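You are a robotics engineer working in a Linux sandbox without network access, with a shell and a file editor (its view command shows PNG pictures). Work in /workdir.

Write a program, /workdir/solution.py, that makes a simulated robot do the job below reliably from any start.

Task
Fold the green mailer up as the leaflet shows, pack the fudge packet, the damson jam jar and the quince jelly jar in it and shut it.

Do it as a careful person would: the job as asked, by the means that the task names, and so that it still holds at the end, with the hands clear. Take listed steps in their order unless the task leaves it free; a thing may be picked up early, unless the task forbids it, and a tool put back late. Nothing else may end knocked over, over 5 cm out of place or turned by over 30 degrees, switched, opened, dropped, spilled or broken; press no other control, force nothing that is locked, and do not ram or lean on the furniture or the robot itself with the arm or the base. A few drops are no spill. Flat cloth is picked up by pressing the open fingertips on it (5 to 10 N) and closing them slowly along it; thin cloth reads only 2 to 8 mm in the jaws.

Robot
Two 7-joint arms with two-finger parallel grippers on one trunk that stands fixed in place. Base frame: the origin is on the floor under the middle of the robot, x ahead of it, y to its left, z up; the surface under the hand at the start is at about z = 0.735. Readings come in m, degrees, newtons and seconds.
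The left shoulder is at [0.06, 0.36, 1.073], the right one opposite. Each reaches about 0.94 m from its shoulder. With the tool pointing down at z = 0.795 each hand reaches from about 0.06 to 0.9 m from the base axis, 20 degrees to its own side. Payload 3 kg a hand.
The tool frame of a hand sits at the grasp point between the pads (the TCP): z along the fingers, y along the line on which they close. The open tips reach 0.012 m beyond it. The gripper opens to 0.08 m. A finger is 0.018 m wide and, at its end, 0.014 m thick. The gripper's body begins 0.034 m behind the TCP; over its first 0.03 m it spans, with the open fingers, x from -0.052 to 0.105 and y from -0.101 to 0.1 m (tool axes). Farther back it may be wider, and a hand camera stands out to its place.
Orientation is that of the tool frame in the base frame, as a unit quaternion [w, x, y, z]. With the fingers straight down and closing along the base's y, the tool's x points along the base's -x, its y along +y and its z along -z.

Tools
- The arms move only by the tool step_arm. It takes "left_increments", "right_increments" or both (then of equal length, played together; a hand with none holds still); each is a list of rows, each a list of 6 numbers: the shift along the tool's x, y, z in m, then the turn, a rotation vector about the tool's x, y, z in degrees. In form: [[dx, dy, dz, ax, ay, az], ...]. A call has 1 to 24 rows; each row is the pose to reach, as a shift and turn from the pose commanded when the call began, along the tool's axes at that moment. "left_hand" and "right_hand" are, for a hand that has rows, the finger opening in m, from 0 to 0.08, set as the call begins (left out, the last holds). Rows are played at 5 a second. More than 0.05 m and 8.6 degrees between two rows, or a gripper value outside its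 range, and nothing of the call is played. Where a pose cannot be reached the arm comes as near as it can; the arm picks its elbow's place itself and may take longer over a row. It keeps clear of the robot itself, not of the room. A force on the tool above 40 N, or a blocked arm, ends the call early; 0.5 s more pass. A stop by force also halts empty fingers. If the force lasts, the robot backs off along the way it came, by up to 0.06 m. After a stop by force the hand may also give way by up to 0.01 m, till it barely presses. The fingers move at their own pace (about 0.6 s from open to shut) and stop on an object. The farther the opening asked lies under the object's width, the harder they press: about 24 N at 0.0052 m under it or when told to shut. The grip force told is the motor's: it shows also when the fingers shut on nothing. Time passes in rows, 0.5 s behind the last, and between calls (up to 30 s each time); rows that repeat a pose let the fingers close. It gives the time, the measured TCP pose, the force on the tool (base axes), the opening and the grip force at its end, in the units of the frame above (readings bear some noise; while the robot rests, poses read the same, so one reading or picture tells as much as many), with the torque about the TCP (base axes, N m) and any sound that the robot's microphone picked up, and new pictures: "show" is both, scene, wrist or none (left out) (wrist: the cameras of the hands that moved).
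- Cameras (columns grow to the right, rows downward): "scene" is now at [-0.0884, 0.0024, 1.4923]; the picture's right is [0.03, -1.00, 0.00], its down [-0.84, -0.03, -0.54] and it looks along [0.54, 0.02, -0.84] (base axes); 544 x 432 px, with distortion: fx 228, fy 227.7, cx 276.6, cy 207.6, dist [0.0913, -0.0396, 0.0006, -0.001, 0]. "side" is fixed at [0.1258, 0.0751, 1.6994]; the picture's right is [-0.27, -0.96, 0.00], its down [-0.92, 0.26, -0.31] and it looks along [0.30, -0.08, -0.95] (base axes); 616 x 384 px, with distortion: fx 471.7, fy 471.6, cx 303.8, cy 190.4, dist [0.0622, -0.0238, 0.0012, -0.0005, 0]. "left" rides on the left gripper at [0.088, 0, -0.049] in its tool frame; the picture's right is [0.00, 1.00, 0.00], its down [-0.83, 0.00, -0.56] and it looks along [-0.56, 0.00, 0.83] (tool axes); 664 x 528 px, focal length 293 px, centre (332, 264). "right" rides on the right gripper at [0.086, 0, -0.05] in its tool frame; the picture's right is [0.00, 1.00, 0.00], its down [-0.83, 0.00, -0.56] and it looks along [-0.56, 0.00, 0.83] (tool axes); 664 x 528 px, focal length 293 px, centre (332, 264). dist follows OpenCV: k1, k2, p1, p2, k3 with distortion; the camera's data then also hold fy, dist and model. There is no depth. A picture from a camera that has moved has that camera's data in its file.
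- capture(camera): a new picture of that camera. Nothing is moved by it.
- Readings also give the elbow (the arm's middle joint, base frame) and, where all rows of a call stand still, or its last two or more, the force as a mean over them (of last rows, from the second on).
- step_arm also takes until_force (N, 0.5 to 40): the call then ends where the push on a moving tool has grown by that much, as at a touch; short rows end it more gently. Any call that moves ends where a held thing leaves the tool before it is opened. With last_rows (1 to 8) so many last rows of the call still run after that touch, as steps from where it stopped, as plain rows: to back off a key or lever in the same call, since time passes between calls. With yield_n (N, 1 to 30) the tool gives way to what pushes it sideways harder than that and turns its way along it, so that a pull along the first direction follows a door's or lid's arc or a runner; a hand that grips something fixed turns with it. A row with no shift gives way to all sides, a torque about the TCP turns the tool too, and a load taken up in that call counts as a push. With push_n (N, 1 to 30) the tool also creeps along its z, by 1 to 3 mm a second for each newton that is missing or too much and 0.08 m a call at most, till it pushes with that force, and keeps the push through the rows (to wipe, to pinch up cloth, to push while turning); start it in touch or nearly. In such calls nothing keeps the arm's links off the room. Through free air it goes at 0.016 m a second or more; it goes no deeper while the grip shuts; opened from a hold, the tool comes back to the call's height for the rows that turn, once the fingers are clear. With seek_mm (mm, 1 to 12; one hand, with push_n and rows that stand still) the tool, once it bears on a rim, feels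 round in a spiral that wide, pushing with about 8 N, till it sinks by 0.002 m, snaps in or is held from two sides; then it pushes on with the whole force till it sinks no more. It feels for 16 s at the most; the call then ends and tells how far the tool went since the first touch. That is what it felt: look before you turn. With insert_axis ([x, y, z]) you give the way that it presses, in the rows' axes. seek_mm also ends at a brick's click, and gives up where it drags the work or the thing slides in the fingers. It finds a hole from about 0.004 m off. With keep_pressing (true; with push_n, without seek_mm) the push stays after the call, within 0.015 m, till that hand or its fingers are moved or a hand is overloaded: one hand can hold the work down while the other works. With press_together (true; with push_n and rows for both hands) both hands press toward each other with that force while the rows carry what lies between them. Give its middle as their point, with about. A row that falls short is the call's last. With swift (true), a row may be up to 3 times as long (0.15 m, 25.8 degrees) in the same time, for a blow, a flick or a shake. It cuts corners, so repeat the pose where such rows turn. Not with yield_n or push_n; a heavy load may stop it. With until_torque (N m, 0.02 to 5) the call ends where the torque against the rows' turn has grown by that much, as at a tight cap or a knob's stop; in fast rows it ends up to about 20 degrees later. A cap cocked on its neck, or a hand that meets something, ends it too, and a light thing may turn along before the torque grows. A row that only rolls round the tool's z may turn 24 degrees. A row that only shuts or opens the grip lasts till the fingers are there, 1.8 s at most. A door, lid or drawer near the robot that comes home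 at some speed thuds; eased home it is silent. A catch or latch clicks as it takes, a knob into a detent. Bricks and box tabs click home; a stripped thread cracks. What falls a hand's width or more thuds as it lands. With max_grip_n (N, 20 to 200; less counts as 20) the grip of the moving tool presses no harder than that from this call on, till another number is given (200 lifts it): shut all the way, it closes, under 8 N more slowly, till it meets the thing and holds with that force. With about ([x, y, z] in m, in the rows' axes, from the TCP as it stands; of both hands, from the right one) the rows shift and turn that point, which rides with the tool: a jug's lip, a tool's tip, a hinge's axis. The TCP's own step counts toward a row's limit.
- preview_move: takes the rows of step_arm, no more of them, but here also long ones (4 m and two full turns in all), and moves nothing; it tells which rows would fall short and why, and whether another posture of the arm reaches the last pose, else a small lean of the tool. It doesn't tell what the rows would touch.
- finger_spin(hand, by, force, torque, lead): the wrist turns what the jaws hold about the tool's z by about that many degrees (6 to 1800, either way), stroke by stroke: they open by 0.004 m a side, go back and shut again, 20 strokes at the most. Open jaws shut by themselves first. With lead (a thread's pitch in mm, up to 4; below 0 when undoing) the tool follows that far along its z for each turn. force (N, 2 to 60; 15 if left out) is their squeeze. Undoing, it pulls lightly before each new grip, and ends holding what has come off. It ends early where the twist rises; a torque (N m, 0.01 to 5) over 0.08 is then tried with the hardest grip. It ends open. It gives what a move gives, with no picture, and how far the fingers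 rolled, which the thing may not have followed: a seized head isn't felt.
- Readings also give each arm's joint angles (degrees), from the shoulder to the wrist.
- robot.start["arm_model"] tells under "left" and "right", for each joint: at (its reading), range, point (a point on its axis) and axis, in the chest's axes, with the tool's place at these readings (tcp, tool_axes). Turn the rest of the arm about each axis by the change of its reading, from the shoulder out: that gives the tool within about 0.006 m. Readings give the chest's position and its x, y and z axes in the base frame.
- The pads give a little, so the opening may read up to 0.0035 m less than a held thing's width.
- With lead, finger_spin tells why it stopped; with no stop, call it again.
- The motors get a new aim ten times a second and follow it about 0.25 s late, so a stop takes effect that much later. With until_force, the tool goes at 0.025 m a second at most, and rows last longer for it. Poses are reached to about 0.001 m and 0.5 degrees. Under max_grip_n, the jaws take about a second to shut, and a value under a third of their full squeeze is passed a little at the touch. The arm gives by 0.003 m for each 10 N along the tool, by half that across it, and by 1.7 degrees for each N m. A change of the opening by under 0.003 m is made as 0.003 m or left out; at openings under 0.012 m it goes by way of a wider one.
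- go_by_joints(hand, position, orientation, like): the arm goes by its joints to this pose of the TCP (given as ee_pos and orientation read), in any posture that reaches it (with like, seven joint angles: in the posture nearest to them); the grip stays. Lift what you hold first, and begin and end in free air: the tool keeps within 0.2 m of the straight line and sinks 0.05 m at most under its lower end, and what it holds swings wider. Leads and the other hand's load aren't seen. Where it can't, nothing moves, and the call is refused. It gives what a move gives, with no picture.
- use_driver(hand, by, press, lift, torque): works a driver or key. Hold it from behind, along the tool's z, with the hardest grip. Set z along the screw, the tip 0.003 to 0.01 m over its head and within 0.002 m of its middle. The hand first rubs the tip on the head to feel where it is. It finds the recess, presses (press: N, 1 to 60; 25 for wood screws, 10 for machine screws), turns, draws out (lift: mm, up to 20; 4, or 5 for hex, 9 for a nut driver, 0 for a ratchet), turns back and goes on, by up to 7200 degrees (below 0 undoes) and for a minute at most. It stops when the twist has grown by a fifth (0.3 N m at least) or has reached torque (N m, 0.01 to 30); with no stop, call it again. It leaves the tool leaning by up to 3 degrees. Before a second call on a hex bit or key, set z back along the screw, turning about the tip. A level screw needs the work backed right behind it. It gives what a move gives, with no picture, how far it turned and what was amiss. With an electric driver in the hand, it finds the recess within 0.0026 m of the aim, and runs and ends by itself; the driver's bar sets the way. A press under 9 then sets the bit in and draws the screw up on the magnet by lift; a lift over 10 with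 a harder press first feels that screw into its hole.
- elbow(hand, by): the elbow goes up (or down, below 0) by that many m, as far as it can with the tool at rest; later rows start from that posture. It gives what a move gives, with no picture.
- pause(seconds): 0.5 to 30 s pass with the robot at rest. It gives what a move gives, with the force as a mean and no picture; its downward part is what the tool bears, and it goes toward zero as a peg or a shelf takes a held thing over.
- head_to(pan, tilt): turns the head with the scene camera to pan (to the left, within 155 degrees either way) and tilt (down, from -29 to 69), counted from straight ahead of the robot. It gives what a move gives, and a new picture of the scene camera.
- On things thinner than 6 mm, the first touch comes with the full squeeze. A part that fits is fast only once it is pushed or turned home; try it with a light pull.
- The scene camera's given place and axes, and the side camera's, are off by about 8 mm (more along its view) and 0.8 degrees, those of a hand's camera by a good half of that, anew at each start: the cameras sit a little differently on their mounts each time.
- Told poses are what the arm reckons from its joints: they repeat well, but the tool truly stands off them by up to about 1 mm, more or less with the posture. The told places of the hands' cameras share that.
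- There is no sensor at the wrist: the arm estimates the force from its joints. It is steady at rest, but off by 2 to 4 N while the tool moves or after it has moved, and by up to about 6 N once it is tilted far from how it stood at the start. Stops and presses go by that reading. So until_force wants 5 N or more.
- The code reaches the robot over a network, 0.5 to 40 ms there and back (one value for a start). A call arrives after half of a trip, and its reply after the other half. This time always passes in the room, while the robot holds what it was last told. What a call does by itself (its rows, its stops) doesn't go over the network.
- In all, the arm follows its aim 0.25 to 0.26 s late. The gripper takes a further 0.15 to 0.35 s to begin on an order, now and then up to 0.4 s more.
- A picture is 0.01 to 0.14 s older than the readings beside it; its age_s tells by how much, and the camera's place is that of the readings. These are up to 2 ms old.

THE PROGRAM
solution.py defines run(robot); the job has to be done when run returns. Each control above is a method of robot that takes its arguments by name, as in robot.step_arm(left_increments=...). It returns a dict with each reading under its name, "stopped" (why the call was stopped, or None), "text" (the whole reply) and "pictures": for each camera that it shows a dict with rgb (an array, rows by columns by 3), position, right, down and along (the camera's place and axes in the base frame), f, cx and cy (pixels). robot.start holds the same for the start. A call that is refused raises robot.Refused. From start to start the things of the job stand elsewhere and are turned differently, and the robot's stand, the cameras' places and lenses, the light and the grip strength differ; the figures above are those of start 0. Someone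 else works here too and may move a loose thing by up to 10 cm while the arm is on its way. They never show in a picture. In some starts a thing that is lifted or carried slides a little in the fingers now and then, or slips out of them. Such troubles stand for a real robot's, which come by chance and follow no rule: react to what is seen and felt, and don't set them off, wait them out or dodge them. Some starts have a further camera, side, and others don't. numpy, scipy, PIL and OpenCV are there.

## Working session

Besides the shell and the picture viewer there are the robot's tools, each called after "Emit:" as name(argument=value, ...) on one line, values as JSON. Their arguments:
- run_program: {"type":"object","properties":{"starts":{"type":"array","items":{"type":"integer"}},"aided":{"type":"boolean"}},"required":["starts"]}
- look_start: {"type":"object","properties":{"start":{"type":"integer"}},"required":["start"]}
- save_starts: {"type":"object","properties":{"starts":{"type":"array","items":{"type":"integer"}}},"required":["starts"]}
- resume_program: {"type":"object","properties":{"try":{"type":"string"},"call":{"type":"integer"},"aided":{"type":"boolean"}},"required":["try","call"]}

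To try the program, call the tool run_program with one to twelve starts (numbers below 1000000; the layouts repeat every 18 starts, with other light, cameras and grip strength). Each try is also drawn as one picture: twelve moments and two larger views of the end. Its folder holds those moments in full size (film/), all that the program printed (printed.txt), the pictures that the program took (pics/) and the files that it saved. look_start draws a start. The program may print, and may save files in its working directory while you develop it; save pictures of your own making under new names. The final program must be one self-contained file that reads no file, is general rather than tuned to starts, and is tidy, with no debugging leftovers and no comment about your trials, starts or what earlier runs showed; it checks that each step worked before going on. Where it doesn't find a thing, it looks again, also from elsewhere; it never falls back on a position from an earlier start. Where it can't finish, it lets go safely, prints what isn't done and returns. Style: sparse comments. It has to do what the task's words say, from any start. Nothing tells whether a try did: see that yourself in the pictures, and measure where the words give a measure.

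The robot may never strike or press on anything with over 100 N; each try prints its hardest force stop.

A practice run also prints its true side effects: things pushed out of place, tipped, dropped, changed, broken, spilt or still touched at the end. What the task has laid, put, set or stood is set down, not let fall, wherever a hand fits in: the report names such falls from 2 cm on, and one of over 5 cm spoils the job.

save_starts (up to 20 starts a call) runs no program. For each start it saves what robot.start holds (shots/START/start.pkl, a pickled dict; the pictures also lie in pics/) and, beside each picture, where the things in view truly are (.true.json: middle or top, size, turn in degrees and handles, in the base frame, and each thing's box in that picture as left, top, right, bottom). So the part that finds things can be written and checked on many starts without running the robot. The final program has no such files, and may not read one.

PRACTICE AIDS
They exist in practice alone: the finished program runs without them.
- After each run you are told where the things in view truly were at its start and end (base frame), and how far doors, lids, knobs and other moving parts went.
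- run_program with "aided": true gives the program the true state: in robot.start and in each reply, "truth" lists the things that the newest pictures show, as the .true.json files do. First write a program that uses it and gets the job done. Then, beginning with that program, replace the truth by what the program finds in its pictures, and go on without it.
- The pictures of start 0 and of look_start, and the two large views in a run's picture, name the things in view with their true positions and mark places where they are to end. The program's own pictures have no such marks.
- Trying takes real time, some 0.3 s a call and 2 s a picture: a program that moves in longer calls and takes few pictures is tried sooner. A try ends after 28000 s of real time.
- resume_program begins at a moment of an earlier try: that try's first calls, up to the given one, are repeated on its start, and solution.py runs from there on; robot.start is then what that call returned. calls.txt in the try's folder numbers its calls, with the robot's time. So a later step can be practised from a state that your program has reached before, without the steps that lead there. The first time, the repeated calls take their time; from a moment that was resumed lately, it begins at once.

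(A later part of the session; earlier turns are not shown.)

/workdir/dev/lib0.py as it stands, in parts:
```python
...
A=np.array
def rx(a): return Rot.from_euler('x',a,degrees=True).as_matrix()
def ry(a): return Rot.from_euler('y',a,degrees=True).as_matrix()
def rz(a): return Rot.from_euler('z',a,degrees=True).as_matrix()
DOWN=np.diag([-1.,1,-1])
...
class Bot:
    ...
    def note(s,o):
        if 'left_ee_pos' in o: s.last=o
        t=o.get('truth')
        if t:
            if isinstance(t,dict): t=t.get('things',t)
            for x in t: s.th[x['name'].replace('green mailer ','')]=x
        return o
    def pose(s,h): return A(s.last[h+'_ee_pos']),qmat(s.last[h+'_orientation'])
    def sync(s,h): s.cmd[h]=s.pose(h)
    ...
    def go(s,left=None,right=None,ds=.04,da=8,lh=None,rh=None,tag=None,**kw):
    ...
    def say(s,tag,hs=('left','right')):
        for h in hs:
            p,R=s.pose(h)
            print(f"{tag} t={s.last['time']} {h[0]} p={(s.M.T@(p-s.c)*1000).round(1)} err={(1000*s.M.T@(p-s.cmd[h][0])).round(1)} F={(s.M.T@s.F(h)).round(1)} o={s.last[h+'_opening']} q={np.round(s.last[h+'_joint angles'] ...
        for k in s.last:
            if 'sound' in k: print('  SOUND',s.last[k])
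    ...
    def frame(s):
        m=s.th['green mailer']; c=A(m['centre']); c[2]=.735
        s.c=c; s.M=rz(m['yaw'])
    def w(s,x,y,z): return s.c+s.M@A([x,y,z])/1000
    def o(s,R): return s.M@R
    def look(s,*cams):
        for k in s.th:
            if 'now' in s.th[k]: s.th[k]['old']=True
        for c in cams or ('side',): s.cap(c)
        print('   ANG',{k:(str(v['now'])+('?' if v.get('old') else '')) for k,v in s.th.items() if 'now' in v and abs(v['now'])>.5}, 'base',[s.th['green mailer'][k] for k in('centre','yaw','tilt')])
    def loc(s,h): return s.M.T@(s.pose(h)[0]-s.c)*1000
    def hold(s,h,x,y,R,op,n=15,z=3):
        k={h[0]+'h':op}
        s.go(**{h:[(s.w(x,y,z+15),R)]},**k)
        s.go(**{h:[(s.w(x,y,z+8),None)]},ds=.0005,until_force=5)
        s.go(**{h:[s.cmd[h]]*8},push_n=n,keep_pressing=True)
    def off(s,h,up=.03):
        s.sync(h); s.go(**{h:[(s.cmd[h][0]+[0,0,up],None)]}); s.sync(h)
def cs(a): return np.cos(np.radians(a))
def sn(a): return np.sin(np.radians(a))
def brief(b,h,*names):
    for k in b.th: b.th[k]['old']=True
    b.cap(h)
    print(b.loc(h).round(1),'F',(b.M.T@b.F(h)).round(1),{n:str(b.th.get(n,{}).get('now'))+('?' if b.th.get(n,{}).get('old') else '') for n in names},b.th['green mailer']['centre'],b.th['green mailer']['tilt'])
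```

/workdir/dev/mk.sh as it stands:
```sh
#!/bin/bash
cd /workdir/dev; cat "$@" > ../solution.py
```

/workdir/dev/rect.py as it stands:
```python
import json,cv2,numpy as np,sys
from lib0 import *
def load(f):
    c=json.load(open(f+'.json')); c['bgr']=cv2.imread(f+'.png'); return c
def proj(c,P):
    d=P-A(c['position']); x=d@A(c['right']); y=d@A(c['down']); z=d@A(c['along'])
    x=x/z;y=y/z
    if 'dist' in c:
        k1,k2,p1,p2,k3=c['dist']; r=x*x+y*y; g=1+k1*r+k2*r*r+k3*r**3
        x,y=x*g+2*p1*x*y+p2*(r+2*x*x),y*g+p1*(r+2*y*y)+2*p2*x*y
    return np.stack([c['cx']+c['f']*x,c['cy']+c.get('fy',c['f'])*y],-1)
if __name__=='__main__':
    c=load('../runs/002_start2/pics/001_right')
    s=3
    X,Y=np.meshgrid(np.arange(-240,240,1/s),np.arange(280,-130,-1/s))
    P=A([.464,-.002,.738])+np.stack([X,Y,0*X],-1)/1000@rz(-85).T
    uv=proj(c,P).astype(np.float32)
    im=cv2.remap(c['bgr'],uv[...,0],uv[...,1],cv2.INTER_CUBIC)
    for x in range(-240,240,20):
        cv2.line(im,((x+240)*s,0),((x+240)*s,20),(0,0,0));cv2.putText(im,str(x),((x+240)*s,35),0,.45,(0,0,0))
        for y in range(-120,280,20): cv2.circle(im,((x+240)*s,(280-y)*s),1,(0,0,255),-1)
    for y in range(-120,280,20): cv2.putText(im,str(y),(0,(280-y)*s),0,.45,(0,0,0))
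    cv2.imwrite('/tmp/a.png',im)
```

Emit:
run_program(starts=[2], aided=true)

```text
start 2: the program ran to its end; ended at 34 s after 37 calls; force stops 0; side effects: treat box is still touched; picture: runs/010_start2/film.png
truly, at the start (base frame, m): green mailer middle [0.464, -0.002, 0.736], turned -85.0 degrees; fudge packet middle [0.624, -0.192, 0.744], turned -12.0 degrees; green mailer inside top [0.468, -0.002, 0.738], turned -85.0 degrees; damson jam jar middle [0.586, 0.19, 0.755], turned -38.0 degrees; quince jelly jar middle [0.36, 0.197, 0.755], turned 64.0 degrees; green mailer left inner wall middle [0.448, 0.188, 0.736], turned to -0.0 degrees (shut 90.0, open 0.0); green mailer left wall top middle [0.451, 0.155, 0.736], turned to -0.0 degrees (shut 90.0, open 0.0); green mailer left outer wall middle [0.454, 0.12, 0.736], turned to -0.0 degrees (shut 90.0, open 0.0); green mailer left back ear middle [0.534, 0.113, 0.736], turned to 0.0 degrees (shut 90.0, open 0.0); green mailer right inner wall middle [0.481, -0.193, 0.736], turned to -0.0 degrees (shut 90.0, open 0.0); green mailer right wall top middle [0.478, -0.159, 0.736], turned to -0.0 degrees (shut 90.0, open 0.0); green mailer left front ear middle [0.376, 0.099, 0.736], turned to -0.0 degrees (shut 90.0, open 0.0); green mailer right outer wall middle [0.475, -0.124, 0.736], turned to -0.0 degrees (shut 90.0, open 0.0); green mailer right back ear middle [0.553, -0.104, 0.736], turned to 0.0 degrees (shut 90.0, open 0.0); green mailer left lid wing middle [0.614, 0.114, 0.736], turned to 0.0 degrees (shut 90.0, open 0.0); green mailer right front ear middle [0.395, -0.118, 0.736], turned to -0.0 degrees (shut 90.0, open 0.0)
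truly, at the end (base frame, m): green mailer middle [0.466, -0.003, 0.736], turned -85.0 degrees; fudge packet middle [0.624, -0.192, 0.744], turned -12.0 degrees; green mailer inside top [0.47, -0.002, 0.738], turned -85.0 degrees; damson jam jar middle [0.586, 0.19, 0.755], turned -38.0 degrees; quince jelly jar middle [0.36, 0.197, 0.755], turned 64.0 degrees; green mailer front wall middle [0.386, -0.01, 0.737], turned to 0.8 degrees (shut 90.0, open 0.0); green mailer back wall middle [0.546, 0.004, 0.737], turned to 0.0 degrees (shut 90.0, open 0.0); green mailer right front ear middle [0.397, -0.118, 0.737], turned to 0.0 degrees (shut 90.0, open 0.0); green mailer right back ear middle [0.554, -0.104, 0.737], turned to 0.0 degrees (shut 90.0, open 0.0); green mailer right outer wall middle [0.477, -0.125, 0.737], turned to 0.0 degrees (shut 90.0, open 0.0); green mailer right wall top middle [0.48, -0.16, 0.737], turned to -0.0 degrees (shut 90.0, open 0.0); green mailer lid middle [0.625, 0.011, 0.737], turned to -0.0 degrees (shut 90.0, open 0.0); green mailer left front ear middle [0.378, 0.099, 0.737], turned to 0.0 degrees (shut 90.0, open 0.0); green mailer left back ear middle [0.535, 0.113, 0.737], turned to 0.0 degrees (shut 90.0, open 0.0); green mailer right lid wing middle [0.634, -0.091, 0.737], turned to 0.0 degrees (shut 90.0, open 0.0); green mailer left outer wall middle [0.455, 0.119, 0.737], turned to 0.0 degrees (shut 90.0, open 0.0)
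truly, parts that move: green mailer left inner wall turns from 90 (shut) to 0 (open) degrees: -0 at the start, -0 to -0 on the way, -0 at the end; green mailer left wall top turns from 90 (shut) to 0 (open) degrees: -0 at the start, -0 to -0 on the way, -0 at the end; green mailer left outer wall turns from 90 (shut) to 0 (open) degrees: -0 at the start, -0 to -0 on the way, 0 at the end; green mailer left back ear turns from 90 (shut) to 0 (open) degrees: 0 at the start, 0 to 0 on the way, 0 at the end; green mailer right inner wall turns from 90 (shut) to 0 (open) degrees: -0 at the start, -0 to -0 on the way, -0 at the end; green mailer right wall top turns from 90 (shut) to 0 (open) degrees: -0 at the start, -0 to -0 on the way, -0 at the end; green mailer left front ear turns from 90 (shut) to 0 (open) degrees: -0 at the start, -0 to -0 on the way, 0 at the end; green mailer right outer wall turns from 90 (shut) to 0 (open) degrees: -0 at the start, -0 to -0 on the way, 0 at the end
hold t=11.1 l p=[30.4 30.3 17.6] err=[ 0.1 -0.1 -0.4] F=[-5.4  1.7 26.9] o=0.0 q=[  24   46   15  101    7   53 -144]
table t=14.2 r p=[  30.1 -125.8   12.5] err=[0. 0. 0.] F=[-1.3  0.6  1.2] o=0.0 q=[ 36  25   8 147 -24   8  62]
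touch t=17.4 r p=[  30.  -120.3   12.3] err=[ 0.  -3.3 -0.5] F=[ 0.6 -7.2  1.8] o=0.0 q=[ 34  26   9 146 -24   9  60]
[  30.  -120.3   12.7] F [-0.4 -6.8  0.2] {'front wall': '0.3'} [0.464, -0.002, 0.736] 0
[  30.1 -120.3   14. ] F [-1.4 -6.7 -0.3] {'front wall': '1.4'} [0.464, -0.002, 0.736] 0
[  30.4 -120.1   15.1] F [-1.2 -6.9  0. ] {'front wall': '2.5'} [0.464, -0.002, 0.736] 0
[  30.1 -120.1   16. ] F [-2.3 -5.9 -0.4] {'front wall': '3.2'} [0.464, -0.002, 0.736] 0
[  30.5 -120.    17.5] F [-1.4 -5.7 -0.1] {'front wall': '3.4'} [0.465, -0.002, 0.736] 0
[  30.5 -117.2   22.1] F [0.8 0.6 0.7] {'front wall': '1.0'} [0.465, -0.003, 0.736] 0
[  30.3 -124.    21.1] F [-0.2  1.6  1. ] {'front wall': '1.0'} [0.465, -0.003, 0.736] 0
touch t=27.7 r p=[  30.5 -118.9   12.4] err=[ 0.5 -4.9 -0.4] F=[ -0.4 -11.8   3.3] o=0.0 q=[ 34  26   9 146 -24  10  60]
[  30.5 -118.9   12.5] F [ -1.3 -11.4   0.8] {'front wall': '0.4'} [0.466, -0.003, 0.736] 0
[  30.4 -118.6   13.2] F [ -1.4 -10.9  -0.2] {'front wall': '1.2'} [0.466, -0.003, 0.736] 0
[  30.6 -118.5   14. ] F [ -1.4 -10.8  -0.1] {'front wall': '1.8'} [0.466, -0.003, 0.736] 0
[  30.6 -118.3   14.9] F [ -1.9 -10.8   0. ] {'front wall': '2.6'} [0.466, -0.003, 0.736] 0
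[  30.6 -118.3   16.7] F [ -1.5 -10.9   0.2] {'front wall': '4.4'} [0.466, -0.003, 0.736] 0
[  30.7 -113.4   22. ] F [-0.5  0.5  0.4] {'front wall': '0.8'} [0.466, -0.003, 0.736] 0
[  30.4 -123.9   21.4] F [-1.1  0.9  0.9] {'front wall': '0.8'} [0.466, -0.003, 0.736] 0
```

```bash
cd /workdir/dev; cat > e5.py <<'E'
def run(robot):
    b=Bot(robot); b.frame()
    T=lambda f:b.o(rx(f)@DOWN)
    b.go(right=[(b.w(30,-76,150),T(2.7)),(b.w(30,-76,18),None)])
    b.go(right=[(b.w(30,-76,8),None)],ds=.0005,until_force=5,tag='touch')
    b.go(right=[b.cmd['right']]*8,push_n=18,keep_pressing=True,tag='press'); print(b.last['right_moment'])
    for op in (.077,.074,.071,.068):
        b.go(right=[b.cmd['right']]*3,rh=op,push_n=18,keep_pressing=True);print(b.last['right_opening'],b.last['right_moment'],b.last['right_grip_force'],end=' '); brief(b,'right','front wall')
    p0,R0=b.cmd['right']; piv=b.w(30,-40,3)
    def P(a):
        Q=b.M@rx(-a)@b.M.T
        return piv+Q@(p0-piv),Q@R0
    for a0,a1,op in((1,2,.068),(3,4,.068),(5,6,.065),(7,10,.065),(11,15,.062),(16,20,.062),(21,30,.059)):
        b.go(right=[P(a) for a in range(a0,a1+1)],rh=op,push_n=18,keep_pressing=True);print(b.last['right_opening'],b.last['right_moment'],b.last['right_grip_force'],end=' '); brief(b,'right','front wall')
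    b.go(right=[b.cmd['right']]*3,rh=.08); b.off('right',.05); brief(b,'right','front wall')
E
./mk.sh lib0.py e5.py
```

```text
(no output)
```

Emit:
run_program(starts=[2], aided=true)

```text
start 2: the program ran to its end; ended at 26 s after 28 calls; force stops 2, the hardest at 56 N; side effects: none; picture: runs/011_start2/film.png
truly, at the start (base frame, m): green mailer middle [0.464, -0.002, 0.736], turned -85.0 degrees; fudge packet middle [0.624, -0.192, 0.744], turned -12.0 degrees; green mailer inside top [0.468, -0.002, 0.738], turned -85.0 degrees; damson jam jar middle [0.586, 0.19, 0.755], turned -38.0 degrees; quince jelly jar middle [0.36, 0.197, 0.755], turned 64.0 degrees; green mailer left inner wall middle [0.448, 0.188, 0.736], turned to -0.0 degrees (shut 90.0, open 0.0); green mailer left wall top middle [0.451, 0.155, 0.736], turned to -0.0 degrees (shut 90.0, open 0.0); green mailer left outer wall middle [0.454, 0.12, 0.736], turned to -0.0 degrees (shut 90.0, open 0.0); green mailer left back ear middle [0.534, 0.113, 0.736], turned to 0.0 degrees (shut 90.0, open 0.0); green mailer right inner wall middle [0.481, -0.193, 0.736], turned to -0.0 degrees (shut 90.0, open 0.0); green mailer right wall top middle [0.478, -0.159, 0.736], turned to -0.0 degrees (shut 90.0, open 0.0); green mailer left front ear middle [0.376, 0.099, 0.736], turned to -0.0 degrees (shut 90.0, open 0.0); green mailer right outer wall middle [0.475, -0.124, 0.736], turned to -0.0 degrees (shut 90.0, open 0.0); green mailer right back ear middle [0.553, -0.104, 0.736], turned to 0.0 degrees (shut 90.0, open 0.0); green mailer left lid wing middle [0.614, 0.114, 0.736], turned to 0.0 degrees (shut 90.0, open 0.0); green mailer right front ear middle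 [0.395, -0.118, 0.736], turned to -0.0 degrees (shut 90.0, open 0.0)
truly, at the end (base frame, m): green mailer middle [0.471, -0.001, 0.737], turned -85.0 degrees; fudge packet middle [0.624, -0.192, 0.744], turned -12.0 degrees; green mailer inside top [0.475, -0.001, 0.738], turned -85.0 degrees; damson jam jar middle [0.586, 0.19, 0.755], turned -38.0 degrees; quince jelly jar middle [0.36, 0.197, 0.755], turned 64.0 degrees; green mailer front wall middle [0.391, -0.008, 0.737], turned to 0.8 degrees (shut 90.0, open 0.0); green mailer right front ear middle [0.402, -0.116, 0.737], turned to 0.0 degrees (shut 90.0, open 0.0); green mailer right outer wall middle [0.482, -0.123, 0.737], turned to 0.0 degrees (shut 90.0, open 0.0); green mailer left front ear middle [0.383, 0.1, 0.737], turned to 0.0 degrees (shut 90.0, open 0.0); green mailer right wall top middle [0.485, -0.158, 0.737], turned to 0.0 degrees (shut 90.0, open 0.0); green mailer back wall middle [0.551, 0.006, 0.737], turned to 0.0 degrees (shut 90.0, open 0.0); green mailer left outer wall middle [0.46, 0.121, 0.737], turned to 0.0 degrees (shut 90.0, open 0.0); green mailer right back ear middle [0.559, -0.103, 0.737], turned to 0.0 degrees (shut 90.0, open 0.0); green mailer right inner wall middle [0.488, -0.192, 0.737], turned to 0.0 degrees (shut 90.0, open 0.0); green mailer left wall top middle [0.457, 0.156, 0.737], turned to 0.0 degrees (shut 90.0, open 0.0); green mailer left back ear middle [0.54, 0.114, 0.737], turned to 0.0 degrees (shut 90.0, open 0.0)
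truly, parts that move: green mailer left inner wall turns from 90 (shut) to 0 (open) degrees: -0 at the start, -0 to -0 on the way, -0 at the end; green mailer left wall top turns from 90 (shut) to 0 (open) degrees: -0 at the start, -0 to -0 on the way, 0 at the end; green mailer left outer wall turns from 90 (shut) to 0 (open) degrees: -0 at the start, -0 to -0 on the way, 0 at the end; green mailer left back ear turns from 90 (shut) to 0 (open) degrees: 0 at the start, 0 to 0 on the way, 0 at the end; green mailer right inner wall turns from 90 (shut) to 0 (open) degrees: -0 at the start, -0 to -0 on the way, 0 at the end; green mailer right wall top turns from 90 (shut) to 0 (open) degrees: -0 at the start, -0 to -0 on the way, 0 at the end; green mailer left front ear turns from 90 (shut) to 0 (open) degrees: -0 at the start, -0 to -0 on the way, 0 at the end; green mailer right outer wall turns from 90 (shut) to 0 (open) degrees: -0 at the start, -0 to -0 on the way, 0 at the end
touch t=7.7 r p=[ 29.6 -76.6  14.7] err=[0. 0. 0.] F=[0.3 0.3 2.1] o=0.08 q=[-70 -50 126 135  79  37  78]
press t=9.9 r p=[ 29.7 -76.4  13.9] err=[ 0.   0.2 -0.8] F=[ 1.8 -3.6 19.1] o=0.08 q=[-70 -50 126 135  79  38  78]
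[0.12, 0.69, 0.21]
0.0775 [0.07, 0.7, 0.07] 1.9 [ 29.7 -75.9  13.9] F [ 1.5 -2.2 18.8] {'front wall': '0.0'} [0.464, -0.002, 0.736] 0
0.0747 [0.09, 0.63, 0.11] 2.2 [ 29.7 -76.   13.9] F [ 1.6 -0.6 18.3] {'front wall': '0.0'} [0.463, -0.002, 0.736] 0
0.0707 [0.05, 0.7, 0.11] 0.1 [ 29.8 -75.7  14.1] F [ 0.6 -0.5 17.1] {'front wall': '0.1'} [0.466, -0.002, 0.737] 0
0.0683 [-0.01, 0.61, 0.04] 1.8 [ 29.6 -76.3  14. ] F [ 0.1 -3.5 14.9] {'front wall': '0.0'} [0.466, -0.002, 0.736] 0
0.068 [0.16, -0.42, -0.05] 0.6 [ 29.4 -75.8  13.9] F [ 0.4 -3.5 14.7] {'front wall': '0.1'} [0.466, -0.002, 0.736] 0
0.068 [0.14, -0.71, -0.05] 0.5 [ 29.5 -75.5  14.9] F [-0.2 -7.6 18.4] {'front wall': '1.9'} [0.466, -0.002, 0.736] 0
0.0678 [0.03, -0.66, -0.06] 10.5 [ 29.6 -74.8  16. ] F [-0.3 -5.6 19. ] {'front wall': '3.8'} [0.466, -0.002, 0.736] 0
STOP stopped in row 3 (right hand): the force on the tool passed its limit at 44 N (the readings are from after the stop); th
0.065 [-0.01, 0.02, 0.09] 0.1 [ 29.7 -73.3  17.3] F [-1.2  0.6  2.9] {'front wall': '0.8'} [0.47, -0.002, 0.736] 0
0.062 [-0.04, -0.86, -0.04] 0.1 [ 29.7 -69.9  21.4] F [ 0.4  3.1 20.7] {'front wall': '0.8'} [0.469, -0.002, 0.736] 0
0.0617 [0.18, -0.83, 0.09] 0.1 [ 29.5 -68.   25. ] F [ 1.2  2.6 20.8] {'front wall': '0.8'} [0.469, -0.002, 0.736] 0
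0.058 [0.16, -0.89, -0.09] 0.1 [ 29.5 -62.4  30.8] F [ 0.7  1.8 20.5] {'front wall': '0.8'} [0.468, -0.002, 0.736] 0
STOP stopped in row 1 (right hand): the force on the tool passed its limit at 56 N (the readings are from after the stop); th
[ 29.5 -66.1  83.2] F [-1.  -1.7  2.3] {'front wall': '0.8'} [0.471, -0.001, 0.737] 0
```

```bash
cd /workdir/dev; python3 - <<'E'
from rect import *
c=load('../runs/002_start2/pics/001_right')
for u,v in((5,140),(332,165),(660,193)):
    d=A(c['along'])+A(c['right'])*(u-332)/c['f']+A(c['down'])*(v-264)/c['f']
    print(A(c['position'])+d*(.735-c['position'][2])/d[2])
E
cat > e6.py <<'E'
def run(robot):
    b=Bot(robot); b.frame()
    D=rz(90)@DOWN
    b.go(left=[(b.w(0,40,150),b.o(rz(180)@D))],right=[((.3,-.3,.95),DOWN)],lh=0.08,rh=0)
    b.hold('left',0,40,None,.08,12)
    p,R=b.cmd['left']
    b.go(left=[(p+[-.13,0,0],rz(-5)@R)],ds=.006,push_n=12,tag='slide'); b.off('left',.05)
    b.look('left'); b.frame()
    b.go(left=[(b.w(-130,10,100),b.o(ry(-0)@rz(180)@D))],lh=.08)
    b.hold('left',-120,10,None,.08,25)
    R=b.o(rx(35)@rz(180)@D)
    b.go(right=[(b.w(60,-140,100),R),(b.w(60,-140,-8),R),(b.w(60,-122,-8),R)],tag='under')
    for dz in (0,2,4,6,8,10,13,16,20,25,30):
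        b.go(right=[(b.w(60,-122+dz*.3,-8+dz),R)]*3,ds=.002); print(dz,end=' ');brief(b,'right','front wall')
    b.go(right=[(b.w(60,-150,20),R)],ds=.004); brief(b,'right','front wall')
E
./mk.sh lib0.py e6.py
```

```text
[ 0.30986995 -0.39556832  0.735     ]
[ 0.30561393 -0.01710343  0.735     ]
[0.30462684 0.3651443  0.735     ]
```

Emit:
run_program(starts=[2], aided=true)

```text
start 2: the program ran to its end; ended at 49 s after 37 calls; force stops 1, the hardest at 40 N; side effects: treat box is still touched; treat box left roll is still touched; treat box left inner is still touched; picture: runs/012_start2/film.png
truly, at the start (base frame, m): green mailer middle [0.464, -0.002, 0.736], turned -85.0 degrees; fudge packet middle [0.624, -0.192, 0.744], turned -12.0 degrees; green mailer inside top [0.468, -0.002, 0.738], turned -85.0 degrees; damson jam jar middle [0.586, 0.19, 0.755], turned -38.0 degrees; quince jelly jar middle [0.36, 0.197, 0.755], turned 64.0 degrees; green mailer left inner wall middle [0.448, 0.188, 0.736], turned to -0.0 degrees (shut 90.0, open 0.0); green mailer left wall top middle [0.451, 0.155, 0.736], turned to -0.0 degrees (shut 90.0, open 0.0); green mailer left outer wall middle [0.454, 0.12, 0.736], turned to -0.0 degrees (shut 90.0, open 0.0); green mailer left back ear middle [0.534, 0.113, 0.736], turned to 0.0 degrees (shut 90.0, open 0.0); green mailer right inner wall middle [0.481, -0.193, 0.736], turned to -0.0 degrees (shut 90.0, open 0.0); green mailer right wall top middle [0.478, -0.159, 0.736], turned to -0.0 degrees (shut 90.0, open 0.0); green mailer left front ear middle [0.376, 0.099, 0.736], turned to -0.0 degrees (shut 90.0, open 0.0); green mailer right outer wall middle [0.475, -0.124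, 0.736], turned to -0.0 degrees (shut 90.0, open 0.0); green mailer right back ear middle [0.553, -0.104, 0.736], turned to 0.0 degrees (shut 90.0, open 0.0); green mailer left lid wing middle [0.614, 0.114, 0.736], turned to 0.0 degrees (shut 90.0, open 0.0); green mailer right front ear middle [0.395, -0.118, 0.736], turned to -0.0 degrees (shut 90.0, open 0.0)
truly, at the end (base frame, m): green mailer middle [0.374, -0.001, 0.736], turned -98.0 degrees; fudge packet middle [0.624, -0.192, 0.744], turned -12.0 degrees; green mailer inside top [0.378, -0.001, 0.738], turned -98.0 degrees; damson jam jar middle [0.586, 0.19, 0.755], turned -38.0 degrees; quince jelly jar middle [0.336, 0.199, 0.755], turned 69.0 degrees; green mailer left outer wall middle [0.391, 0.121, 0.736], turned to -0.0 degrees (shut 90.0, open 0.0); green mailer left wall top middle [0.396, 0.155, 0.736], turned to -0.1 degrees (shut 90.0, open 0.0); green mailer left back ear middle [0.468, 0.096, 0.737], turned to 0.1 degrees (shut 90.0, open 0.0); green mailer left inner wall middle [0.401, 0.189, 0.736], turned to 0.1 degrees (shut 90.0, open 0.0); green mailer left front ear middle [0.311, 0.118, 0.737], turned to 0.0 degrees (shut 90.0, open 0.0); green mailer right front ear middle [0.281, -0.098, 0.737], turned to 0.0 degrees (shut 90.0, open 0.0); green mailer front wall middle [0.295, 0.01, 0.737], turned to 0.0 degrees (shut 90.0, open 0.0); green mailer back wall middle [0.454, -0.012, 0.737], turned to 0.0 degrees (shut 90.0, open 0.0); green mailer left lid wing middle [0.546, 0.079, 0.737], turned to 0.0 degrees (shut 90.0, open 0.0); green mailer right outer wall middle [0.357, -0.122, 0.736], turned to -0.0 degrees (shut 90.0, open 0.0); green mailer lid middle [0.532, -0.023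, 0.737], turned to -0.0 degrees (shut 90.0, open 0.0)
truly, parts that move: green mailer left inner wall turns from 90 (shut) to 0 (open) degrees: -0 at the start, -0 to 0.1 on the way, 0.1 at the end; green mailer left wall top turns from 90 (shut) to 0 (open) degrees: -0 at the start, -0.1 to 0.1 on the way, -0.1 at the end; green mailer left outer wall turns from 90 (shut) to 0 (open) degrees: -0 at the start, -0 to -0 on the way, -0 at the end; green mailer left back ear turns from 90 (shut) to 0 (open) degrees: 0 at the start, 0 to 0.1 on the way, 0.1 at the end; green mailer right inner wall turns from 90 (shut) to 0 (open) degrees: -0 at the start, -0 to -0 on the way, 0 at the end; green mailer right wall top turns from 90 (shut) to 0 (open) degrees: -0 at the start, -0 to -0 on the way, 0 at the end; green mailer left front ear turns from 90 (shut) to 0 (open) degrees: -0 at the start, -0 to -0 on the way, 0 at the end; green mailer right outer wall turns from 90 (shut) to 0 (open) degrees: -0 at the start, -0 to -0 on the way, -0 at the end
STOP stopped in row 22 (left hand): the force on the tool passed its limit at 40 N (the readings are from after the stop); th
slide t=17.2 l p=[ -9.3 -78.3  15.5] err=[0. 0. 0.] F=[0.4 0.3 1. ] o=0.08 q=[  32   30   12  136  -24   16 -114]
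   ANG {} base [[0.374, -0.001, 0.736], -98.0, 0]
under t=31.5 r p=[  61.  -140.6    3.1] err=[  1.  -18.6  11.1] F=[-0.4  0.4 -0.3] o=0.0 q=[ -10  -80  127  150   93   34 -138]
0 [  61.1 -140.7    3.3] F [-0.3  0.3 -0.4] {'front wall': '0.0'} [0.374, -0.001, 0.736] 0
2 [  60.8 -140.3    5. ] F [-1.1  0.4 -0.5] {'front wall': '0.0'} [0.374, -0.001, 0.736] 0
4 [  61.1 -139.3    7.1] F [-0.8  1.  -0.6] {'front wall': '0.0'} [0.374, -0.001, 0.736] 0
6 [  60.9 -138.9    9.1] F [-1.3  0.8 -0.3] {'front wall': '0.0'} [0.374, -0.001, 0.736] 0
8 [  61.1 -138.2   11. ] F [-0.8  0.6 -0.5] {'front wall': '0.0'} [0.374, -0.001, 0.736] 0
10 [  60.9 -138.3   12.9] F [-0.7  1.8 -0.4] {'front wall': '0.0'} [0.374, -0.001, 0.736] 0
13 [  60.7 -137.1   15.5] F [-1.4  2.3  0. ] {'front wall': '0.0'} [0.374, -0.001, 0.736] 0
16 [  61.1 -135.9   19.2] F [-1.5  1.6 -0.2] {'front wall': '0.0'} [0.374, -0.001, 0.736] 0
20 [  61.  -134.4   23.3] F [-1.2  1.3 -1. ] {'front wall': '0.0'} [0.374, -0.001, 0.736] 0
25 [  60.9 -133.5   27.9] F [-0.6  1.4 -0.6] {'front wall': '0.0'} [0.374, -0.001, 0.736] 0
30 [  61.6 -131.1   33.1] F [-1.5 -0.3  0. ] {'front wall': '0.0'} [0.374, -0.001, 0.736] 0
[  61.6 -169.    30.9] F [-0.4  0.7 -0.9] {'front wall': '0.0'} [0.374, -0.001, 0.736] 0
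```

```bash
cd /workdir/dev; cat > kin.py <<'E'
import numpy as np,pickle
from lib0 import *
ST=pickle.load(open('/workdir/shots/0/start.pkl','rb'))
LO=A([-164,-99,-164,6,-164,-33,-209.]);HI=A([164,99,164,174,164,179,119.])
def rot(ax,a):
    K=A([[0,-ax[2],ax[1]],[ax[2],0,-ax[0]],[-ax[1],ax[0],0]]); return np.eye(3)+np.sin(a)*K+(1-np.cos(a))*K@K
MOD={h:{k:A(v,float) for k,v in ST['arm_model'][h].items()} for h in('left','right')}
def fk(h,q,full=False):
    m=MOD[h]; R=np.eye(3); t=A([0,0,1.073]); P=[];X=[]
    for i in range(7):
        ax=m['axis'][i]/np.linalg.norm(m['axis'][i]); p=R@m['point'][i]+t; a=R@ax; P.append(p);X.append(a)
        Q=rot(a,np.radians(q[i]-m['at'][i])); R=Q@R; t=Q@(t-p)+p
    p=R@m['tcp']+t; T=R@m['tool_axes'].T
    return (p,T,A(P),A(X)) if full else (p,T)
def ik(h,p,R,q0,it=60,q3=None):
    q=A(q0,float)
    for _ in range(it):
        c,T,P,X=fk(h,q,True)
        e=np.r_[p-c,.3*Rot.from_matrix(R@T.T).as_rotvec()]
        J=np.vstack([np.cross(X,c-P).T,.3*X.T])
        if q3 is not None: J[:,2]=0; q[2]=q3
        if np.linalg.norm(e)<2e-4: break
        d=np.degrees(J.T@np.linalg.solve(J@J.T+1e-4*np.eye(6),e)); d*=min(1,15/np.abs(d).max())
        q=np.clip(q+d,LO,HI)
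    return q,np.linalg.norm(e)
if __name__=='__main__':
    for h,q in(('right',[36,25,8,147,-24,8,62]),('right',[-10,-80,127,150,93,34,-138]),('left',[24,46,15,101,7,53,-144])):
        p,T,P,X=fk(h,q,True); print(p.round(3),T.round(2).tolist(),P.round(3).tolist())
E
python3 kin.py; cat ../runs/012_start2/calls.txt | head -14
```

```text
[ 0.342 -0.036  0.752] [[-1.0, -0.09, 0.01], [-0.09, 1.0, 0.01], [-0.01, 0.01, -1.0]] [[0.06, -0.36, 1.073], [0.06, -0.36, 1.073], [0.168, -0.281, 1.359], [0.221, -0.229, 1.325], [0.306, -0.119, 0.957], [0.306, -0.119, 0.957], [0.341, -0.037, 0.852]]
[ 0.226 -0.044  0.739] [[0.81, -0.14, 0.56], [-0.11, -0.99, -0.08], [0.57, 0.01, -0.82]] [[0.06, -0.36, 1.073], [0.06, -0.36, 1.073], [-0.246, -0.306, 1.128], [-0.244, -0.239, 1.079], [0.048, -0.077, 0.872], [0.048, -0.077, 0.872], [0.17, -0.035, 0.821]]
[ 0.496 -0.032  0.75 ] [[0.9, 0.09, -0.42], [0.07, -1.0, -0.04], [-0.42, 0.01, -0.91]] [[0.06, 0.36, 1.073], [0.06, 0.36, 1.073], [0.268, 0.267, 1.293], [0.31, 0.226, 1.235], [0.514, 0.023, 0.968], [0.514, 0.023, 0.968], [0.538, -0.027, 0.841]]
1 6.4 s step_arm
2 7.7 s step_arm
3 10.2 s step_arm
4 12.3 s step_arm
5 17.2 s step_arm
6 18.2 s step_arm
7 18.2 s capture
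8 19.5 s step_arm
9 20.7 s step_arm
10 23.1 s step_arm
11 25.3 s step_arm
12 30.8 s step_arm
13 31.5 s step_arm
14 32.6 s step_arm
```

View /workdir/runs/012_start2/film.png

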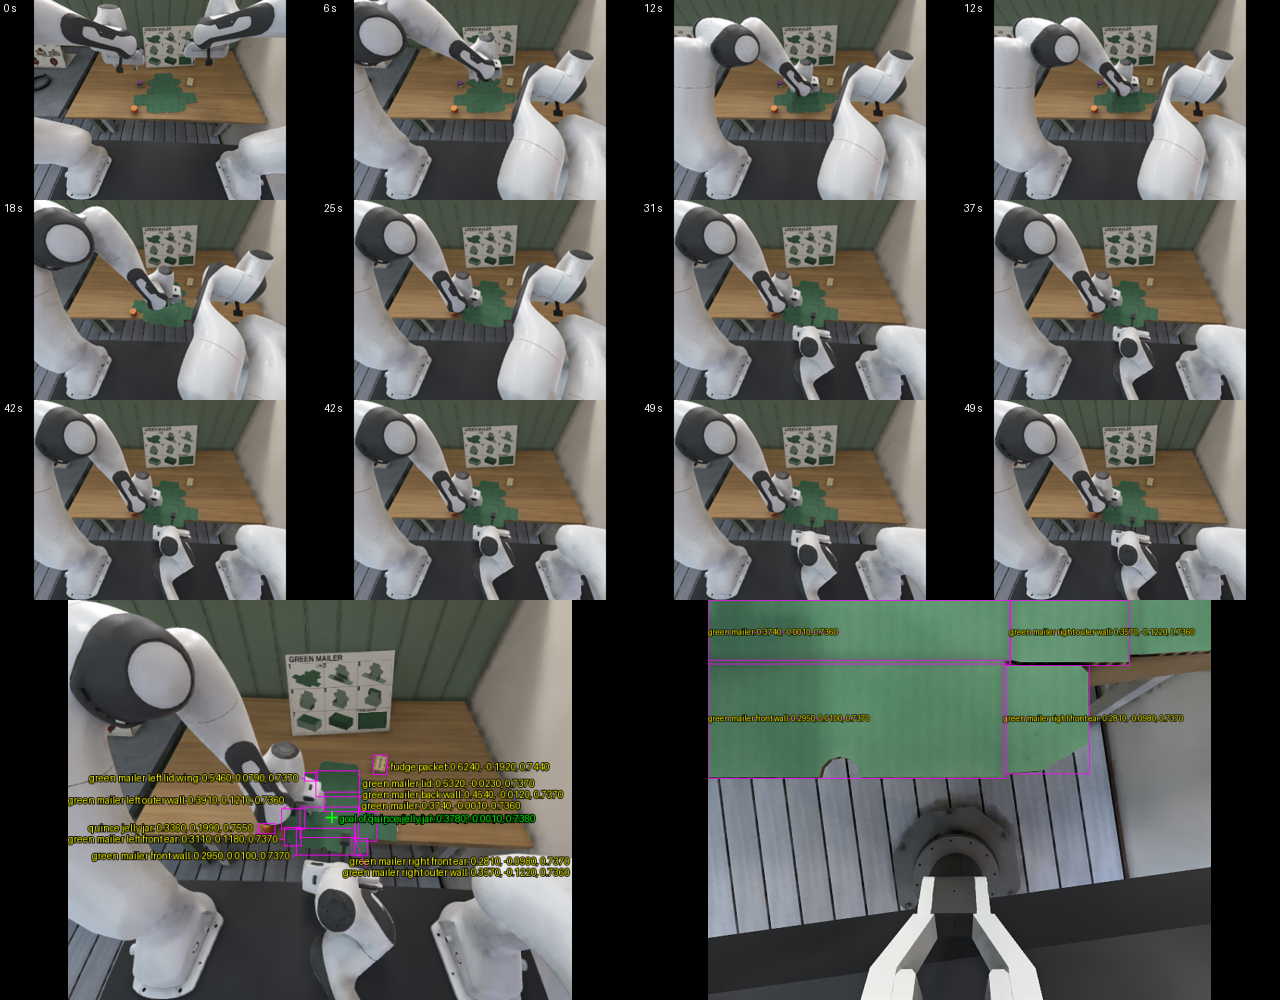

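```bash
cd /workdir/dev; cat > e5.py <<'E'
def run(robot):
    b=Bot(robot); b.frame()
    T=lambda f:b.o(rx(f)@DOWN)
    op=.062; yc=-112-3+op*500
    b.go(right=[(b.w(30,yc,150),T(0.7)),(b.w(30,yc,18),None)],left=[((.45,.35,1.0),DOWN)],rh=op)
    b.go(right=[(b.w(30,yc,8),None)],ds=.0005,until_force=5,tag='touch')
    b.go(right=[b.cmd['right']]*8,push_n=15,keep_pressing=True,tag='press'); print(b.last['right_moment'])
    for op in (.059,.056,.053,.050):
        b.go(right=[b.cmd['right']]*4,rh=op,push_n=15,keep_pressing=True,max_grip_n=20);print(b.last['right_opening'],b.last['right_moment'],b.last['right_grip_force'],end=' '); brief(b,'right','front wall')
        if b.last['right_grip_force']>9: break
    p0,R0=b.cmd['right']; piv=b.w(30,yc+b.last['right_opening']*500+14,3)
    def P(a):
        Q=b.M@rx(-a)@b.M.T
        return piv+Q@(p0-piv),Q@R0
    for a0,a1 in((1,2),(3,4),(5,6),(7,10),(11,15),(16,20),(21,28),(29,35)):
        b.go(right=[P(a) for a in range(a0,a1+1)],push_n=15,keep_pressing=True);print(b.last['right_opening'],b.last['right_moment'],b.last['right_grip_force'],end=' '); brief(b,'right','front wall')
    b.sync('right');p,R=b.cmd['right'];b.go(right=[(p-R[:,2]*.012,R)],ds=.002,rh=op); brief(b,'right','front wall')
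    b.go(right=[b.cmd['right']]*3,rh=.08); b.off('right',.05); brief(b,'right','front wall')
E
./mk.sh lib0.py e5.py
```

```text
(no output)
```

Emit:
run_program(starts=[13], aided=true)

```text
start 13: the program ran to its end; ended at 29 s after 32 calls; force stops 0; side effects: none; picture: runs/013_start13/film.png
truly, at the start (base frame, m): green mailer middle [0.506, -0.042, 0.736], turned 88.0 degrees; fudge packet middle [0.384, -0.267, 0.744], turned -131.0 degrees; green mailer inside top [0.502, -0.042, 0.738], turned 88.0 degrees; damson jam jar middle [0.414, 0.221, 0.755], turned -154.0 degrees; quince jelly jar middle [0.655, 0.285, 0.755], turned -75.0 degrees; green mailer left wall top middle [0.5, -0.2, 0.736], turned to -0.0 degrees (shut 90.0, open 0.0); green mailer left outer wall middle [0.501, -0.165, 0.736], turned to -0.0 degrees (shut 90.0, open 0.0); green mailer left inner wall middle [0.499, -0.234, 0.736], turned to -0.0 degrees (shut 90.0, open 0.0); green mailer left front ear middle [0.581, -0.154, 0.736], turned to -0.0 degrees (shut 90.0, open 0.0); green mailer right inner wall middle [0.513, 0.149, 0.736], turned to -0.0 degrees (shut 90.0, open 0.0); green mailer left back ear middle [0.423, -0.148, 0.736], turned to 0.0 degrees (shut 90.0, open 0.0); green mailer right wall top middle [0.512, 0.115, 0.736], turned to -0.0 degrees (shut 90.0, open 0.0); green mailer front wall middle [0.586, -0.045, 0.736], turned to 0.0 degrees (shut 90.0, open 0.0); green mailer right outer wall middle [0.51, 0.08, 0.736], turned to -0.0 degrees (shut 90.0, open 0.0); green mailer back wall middle [0.425, -0.04, 0.736], turned to -0.0 degrees (shut 90.0, open 0.0); green mailer left lid wing middle [0.343, -0.139, 0.736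], turned to 0.0 degrees (shut 90.0, open 0.0)
truly, at the end (base frame, m): green mailer middle [0.488, -0.042, 0.737], turned 88.0 degrees; fudge packet middle [0.384, -0.267, 0.744], turned -131.0 degrees; green mailer inside top [0.484, -0.042, 0.738], turned 88.0 degrees; damson jam jar middle [0.414, 0.221, 0.755], turned -154.0 degrees; quince jelly jar middle [0.655, 0.285, 0.755], turned -75.0 degrees; green mailer front wall middle [0.568, -0.045, 0.737], turned to 0.1 degrees (shut 90.0, open 0.0); green mailer right front ear middle [0.57, 0.064, 0.737], turned to 0.0 degrees (shut 90.0, open 0.0); green mailer right outer wall middle [0.491, 0.08, 0.737], turned to 0.0 degrees (shut 90.0, open 0.0); green mailer left front ear middle [0.564, -0.153, 0.737], turned to 0.1 degrees (shut 90.0, open 0.0); green mailer right wall top middle [0.492, 0.115, 0.737], turned to -0.0 degrees (shut 90.0, open 0.0); green mailer back wall middle [0.407, -0.04, 0.737], turned to 0.0 degrees (shut 90.0, open 0.0); green mailer left outer wall middle [0.485, -0.165, 0.737], turned to 0.2 degrees (shut 90.0, open 0.0); green mailer right back ear middle [0.412, 0.069, 0.737], turned to 0.0 degrees (shut 90.0, open 0.0); green mailer right inner wall middle [0.493, 0.149, 0.737], turned to -0.0 degrees (shut 90.0, open 0.0); green mailer left wall top middle [0.484, -0.2, 0.737], turned to 0.0 degrees (shut 90.0, open 0.0); leaflet middle [0.789, -0.087, 0.868], turned -88.0 degrees
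truly, parts that move: green mailer left wall top turns from 90 (shut) to 0 (open) degrees: -0 at the start, -0 to -0 on the way, 0 at the end; green mailer left outer wall turns from 90 (shut) to 0 (open) degrees: -0 at the start, -0 to 0.2 on the way, 0.2 at the end; green mailer left inner wall turns from 90 (shut) to 0 (open) degrees: -0 at the start, -0 to -0 on the way, -0 at the end; green mailer left front ear turns from 90 (shut) to 0 (open) degrees: -0 at the start, -0 to 0.1 on the way, 0.1 at the end; green mailer right inner wall turns from 90 (shut) to 0 (open) degrees: -0 at the start, -0 to -0 on the way, -0 at the end; green mailer left back ear turns from 90 (shut) to 0 (open) degrees: 0 at the start, 0 to 0.1 on the way, 0.1 at the end; green mailer right wall top turns from 90 (shut) to 0 (open) degrees: -0 at the start, -0 to -0 on the way, -0 at the end; green mailer front wall turns from 90 (shut) to 0 (open) degrees: 0 at the start, 0 to 0.1 on the way, 0.1 at the end
touch t=6.3 r p=[ 29.8 -84.4  15. ] err=[0. 0. 0.] F=[-0.3 -0.1  1.2] o=0.062 q=[ 21  45  12 105 -15  33 -45]
press t=8.4 r p=[ 30.1 -84.9  14.2] err=[ 0.3 -0.5 -0.8] F=[-4.   3.5 15.5] o=0.0625 q=[ 21  45  12 104 -15  34 -46]
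[0.12, 0.52, 0.11]
0.06 [0.17, 0.48, 0.02] 1.9 [ 30.6 -84.9  14.2] F [-3.4  3.5 15.3] {'front wall': '0.0'} [0.507, -0.042, 0.737] 0
0.0578 [0.12, 0.39, -0.08] 6.6 [ 30.6 -84.5  14.7] F [-2.   3.8 15.1] {'front wall': '0.0'} [0.508, -0.042, 0.737] 0
0.0536 [0.01, 0.45, -0.08] 3.1 [ 30.7 -85.4  14.4] F [-1.9  1.6 16.2] {'front wall': '0.0'} [0.506, -0.042, 0.737] 0
0.0512 [0.03, 0.34, -0.07] 6.0 [ 30.8 -85.9  14.5] F [-2.   2.2 16.2] {'front wall': '0.0'} [0.506, -0.042, 0.737] 0
0.0497 [0.07, 0.37, -0.14] 0.2 [ 30.8 -84.8  15.9] F [-1.3  0.7 13.7] {'front wall': '0.0'} [0.506, -0.042, 0.737] 0
0.0498 [0.04, 0.53, -0.14] 1.0 [ 30.5 -84.3  16.6] F [-1.8  1.4 15. ] {'front wall': '0.0'} [0.506, -0.042, 0.737] 0
0.0497 [0.16, 0.6, -0.2] 0.2 [ 30.6 -83.9  17.7] F [-3.2  0.4 16.2] {'front wall': '0.0'} [0.506, -0.042, 0.737] 0
0.0495 [0.27, 0.6, -0.08] 0.0 [ 30.5 -82.6  19.8] F [-4.   0.5 14.9] {'front wall': '0.0'} [0.506, -0.042, 0.737] 0
0.0493 [0.22, 0.67, -0.15] 0.1 [ 30.4 -81.   22.7] F [-2.8  0.4 15.9] {'front wall': '0.0'} [0.506, -0.042, 0.737] 0
0.0491 [0.11, 0.57, -0.07] 0.1 [ 30.4 -78.9  25.4] F [-3.3  1.1 16. ] {'front wall': '0.0'} [0.506, -0.042, 0.737] 0
0.0486 [0.21, 0.47, -0.19] 0.1 [ 30.5 -75.   29.5] F [-3.5  1.5 17.8] {'front wall': '0.0'} [0.506, -0.042, 0.737] 0
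0.0482 [0.13, 0.41, -0.09] 0.0 [ 30.5 -71.5  32.5] F [-3.   0.2 19.2] {'front wall': '0.0'} [0.506, -0.042, 0.737] 0
[ 30.1 -64.2  34.9] F [-0.4 -0.3  3.7] {'front wall': '0.0'} [0.499, -0.042, 0.737] 0
[ 29.5 -63.9  83.2] F [-0.5  0.2 -0.1] {'front wall': '0.1'} [0.488, -0.042, 0.737] 0
```

```bash
cd /workdir/dev; cat > e4.py <<'E'
def run(robot):
    b=Bot(robot); b.frame()
    D=rz(-90)@DOWN
    b.go(left=[(b.w(30,70,150),b.o(rx(-20)@D))],right=[(b.w(-30,-125,150),b.o(D)),(b.w(-30,-125,17),None)],lh=0.05,rh=0)
    b.hold('left',0,68,None,.05,25,z=5); b.say('hold',['left'])
    b.go(right=[(b.w(-30,-125,8),None)],ds=.0005,until_force=5,tag='table')
    z=b.loc('right')[2]
    b.go(right=[(b.w(-30,-116,z+.3),None)],ds=.0007,tag='touch')
    P=lambda a,r=156:(b.w(-30,49-9-r*cs(a),z+.3+161*sn(a)),None)
    for a0,a1 in((0,2),(2,4),(4,6),(6,9),(9,12),(12,16),(16,20),(20,30)):
        b.go(right=[P(a) for a in np.linspace(a0,a1,9)[1:]]+[P(a1)]*2); print(a1,(1000*(b.pose('right')[0]-b.cmd['right'][0])).round(1),end=' ');brief(b,'left','front wall','back wall')
    b.go(right=[P(30,185)],ds=.003);brief(b,'left','front wall','back wall')
    b.note(robot.pause(seconds=10));brief(b,'left','front wall','back wall')
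E
./mk.sh lib0.py e4.py
```

```text
(no output)
```

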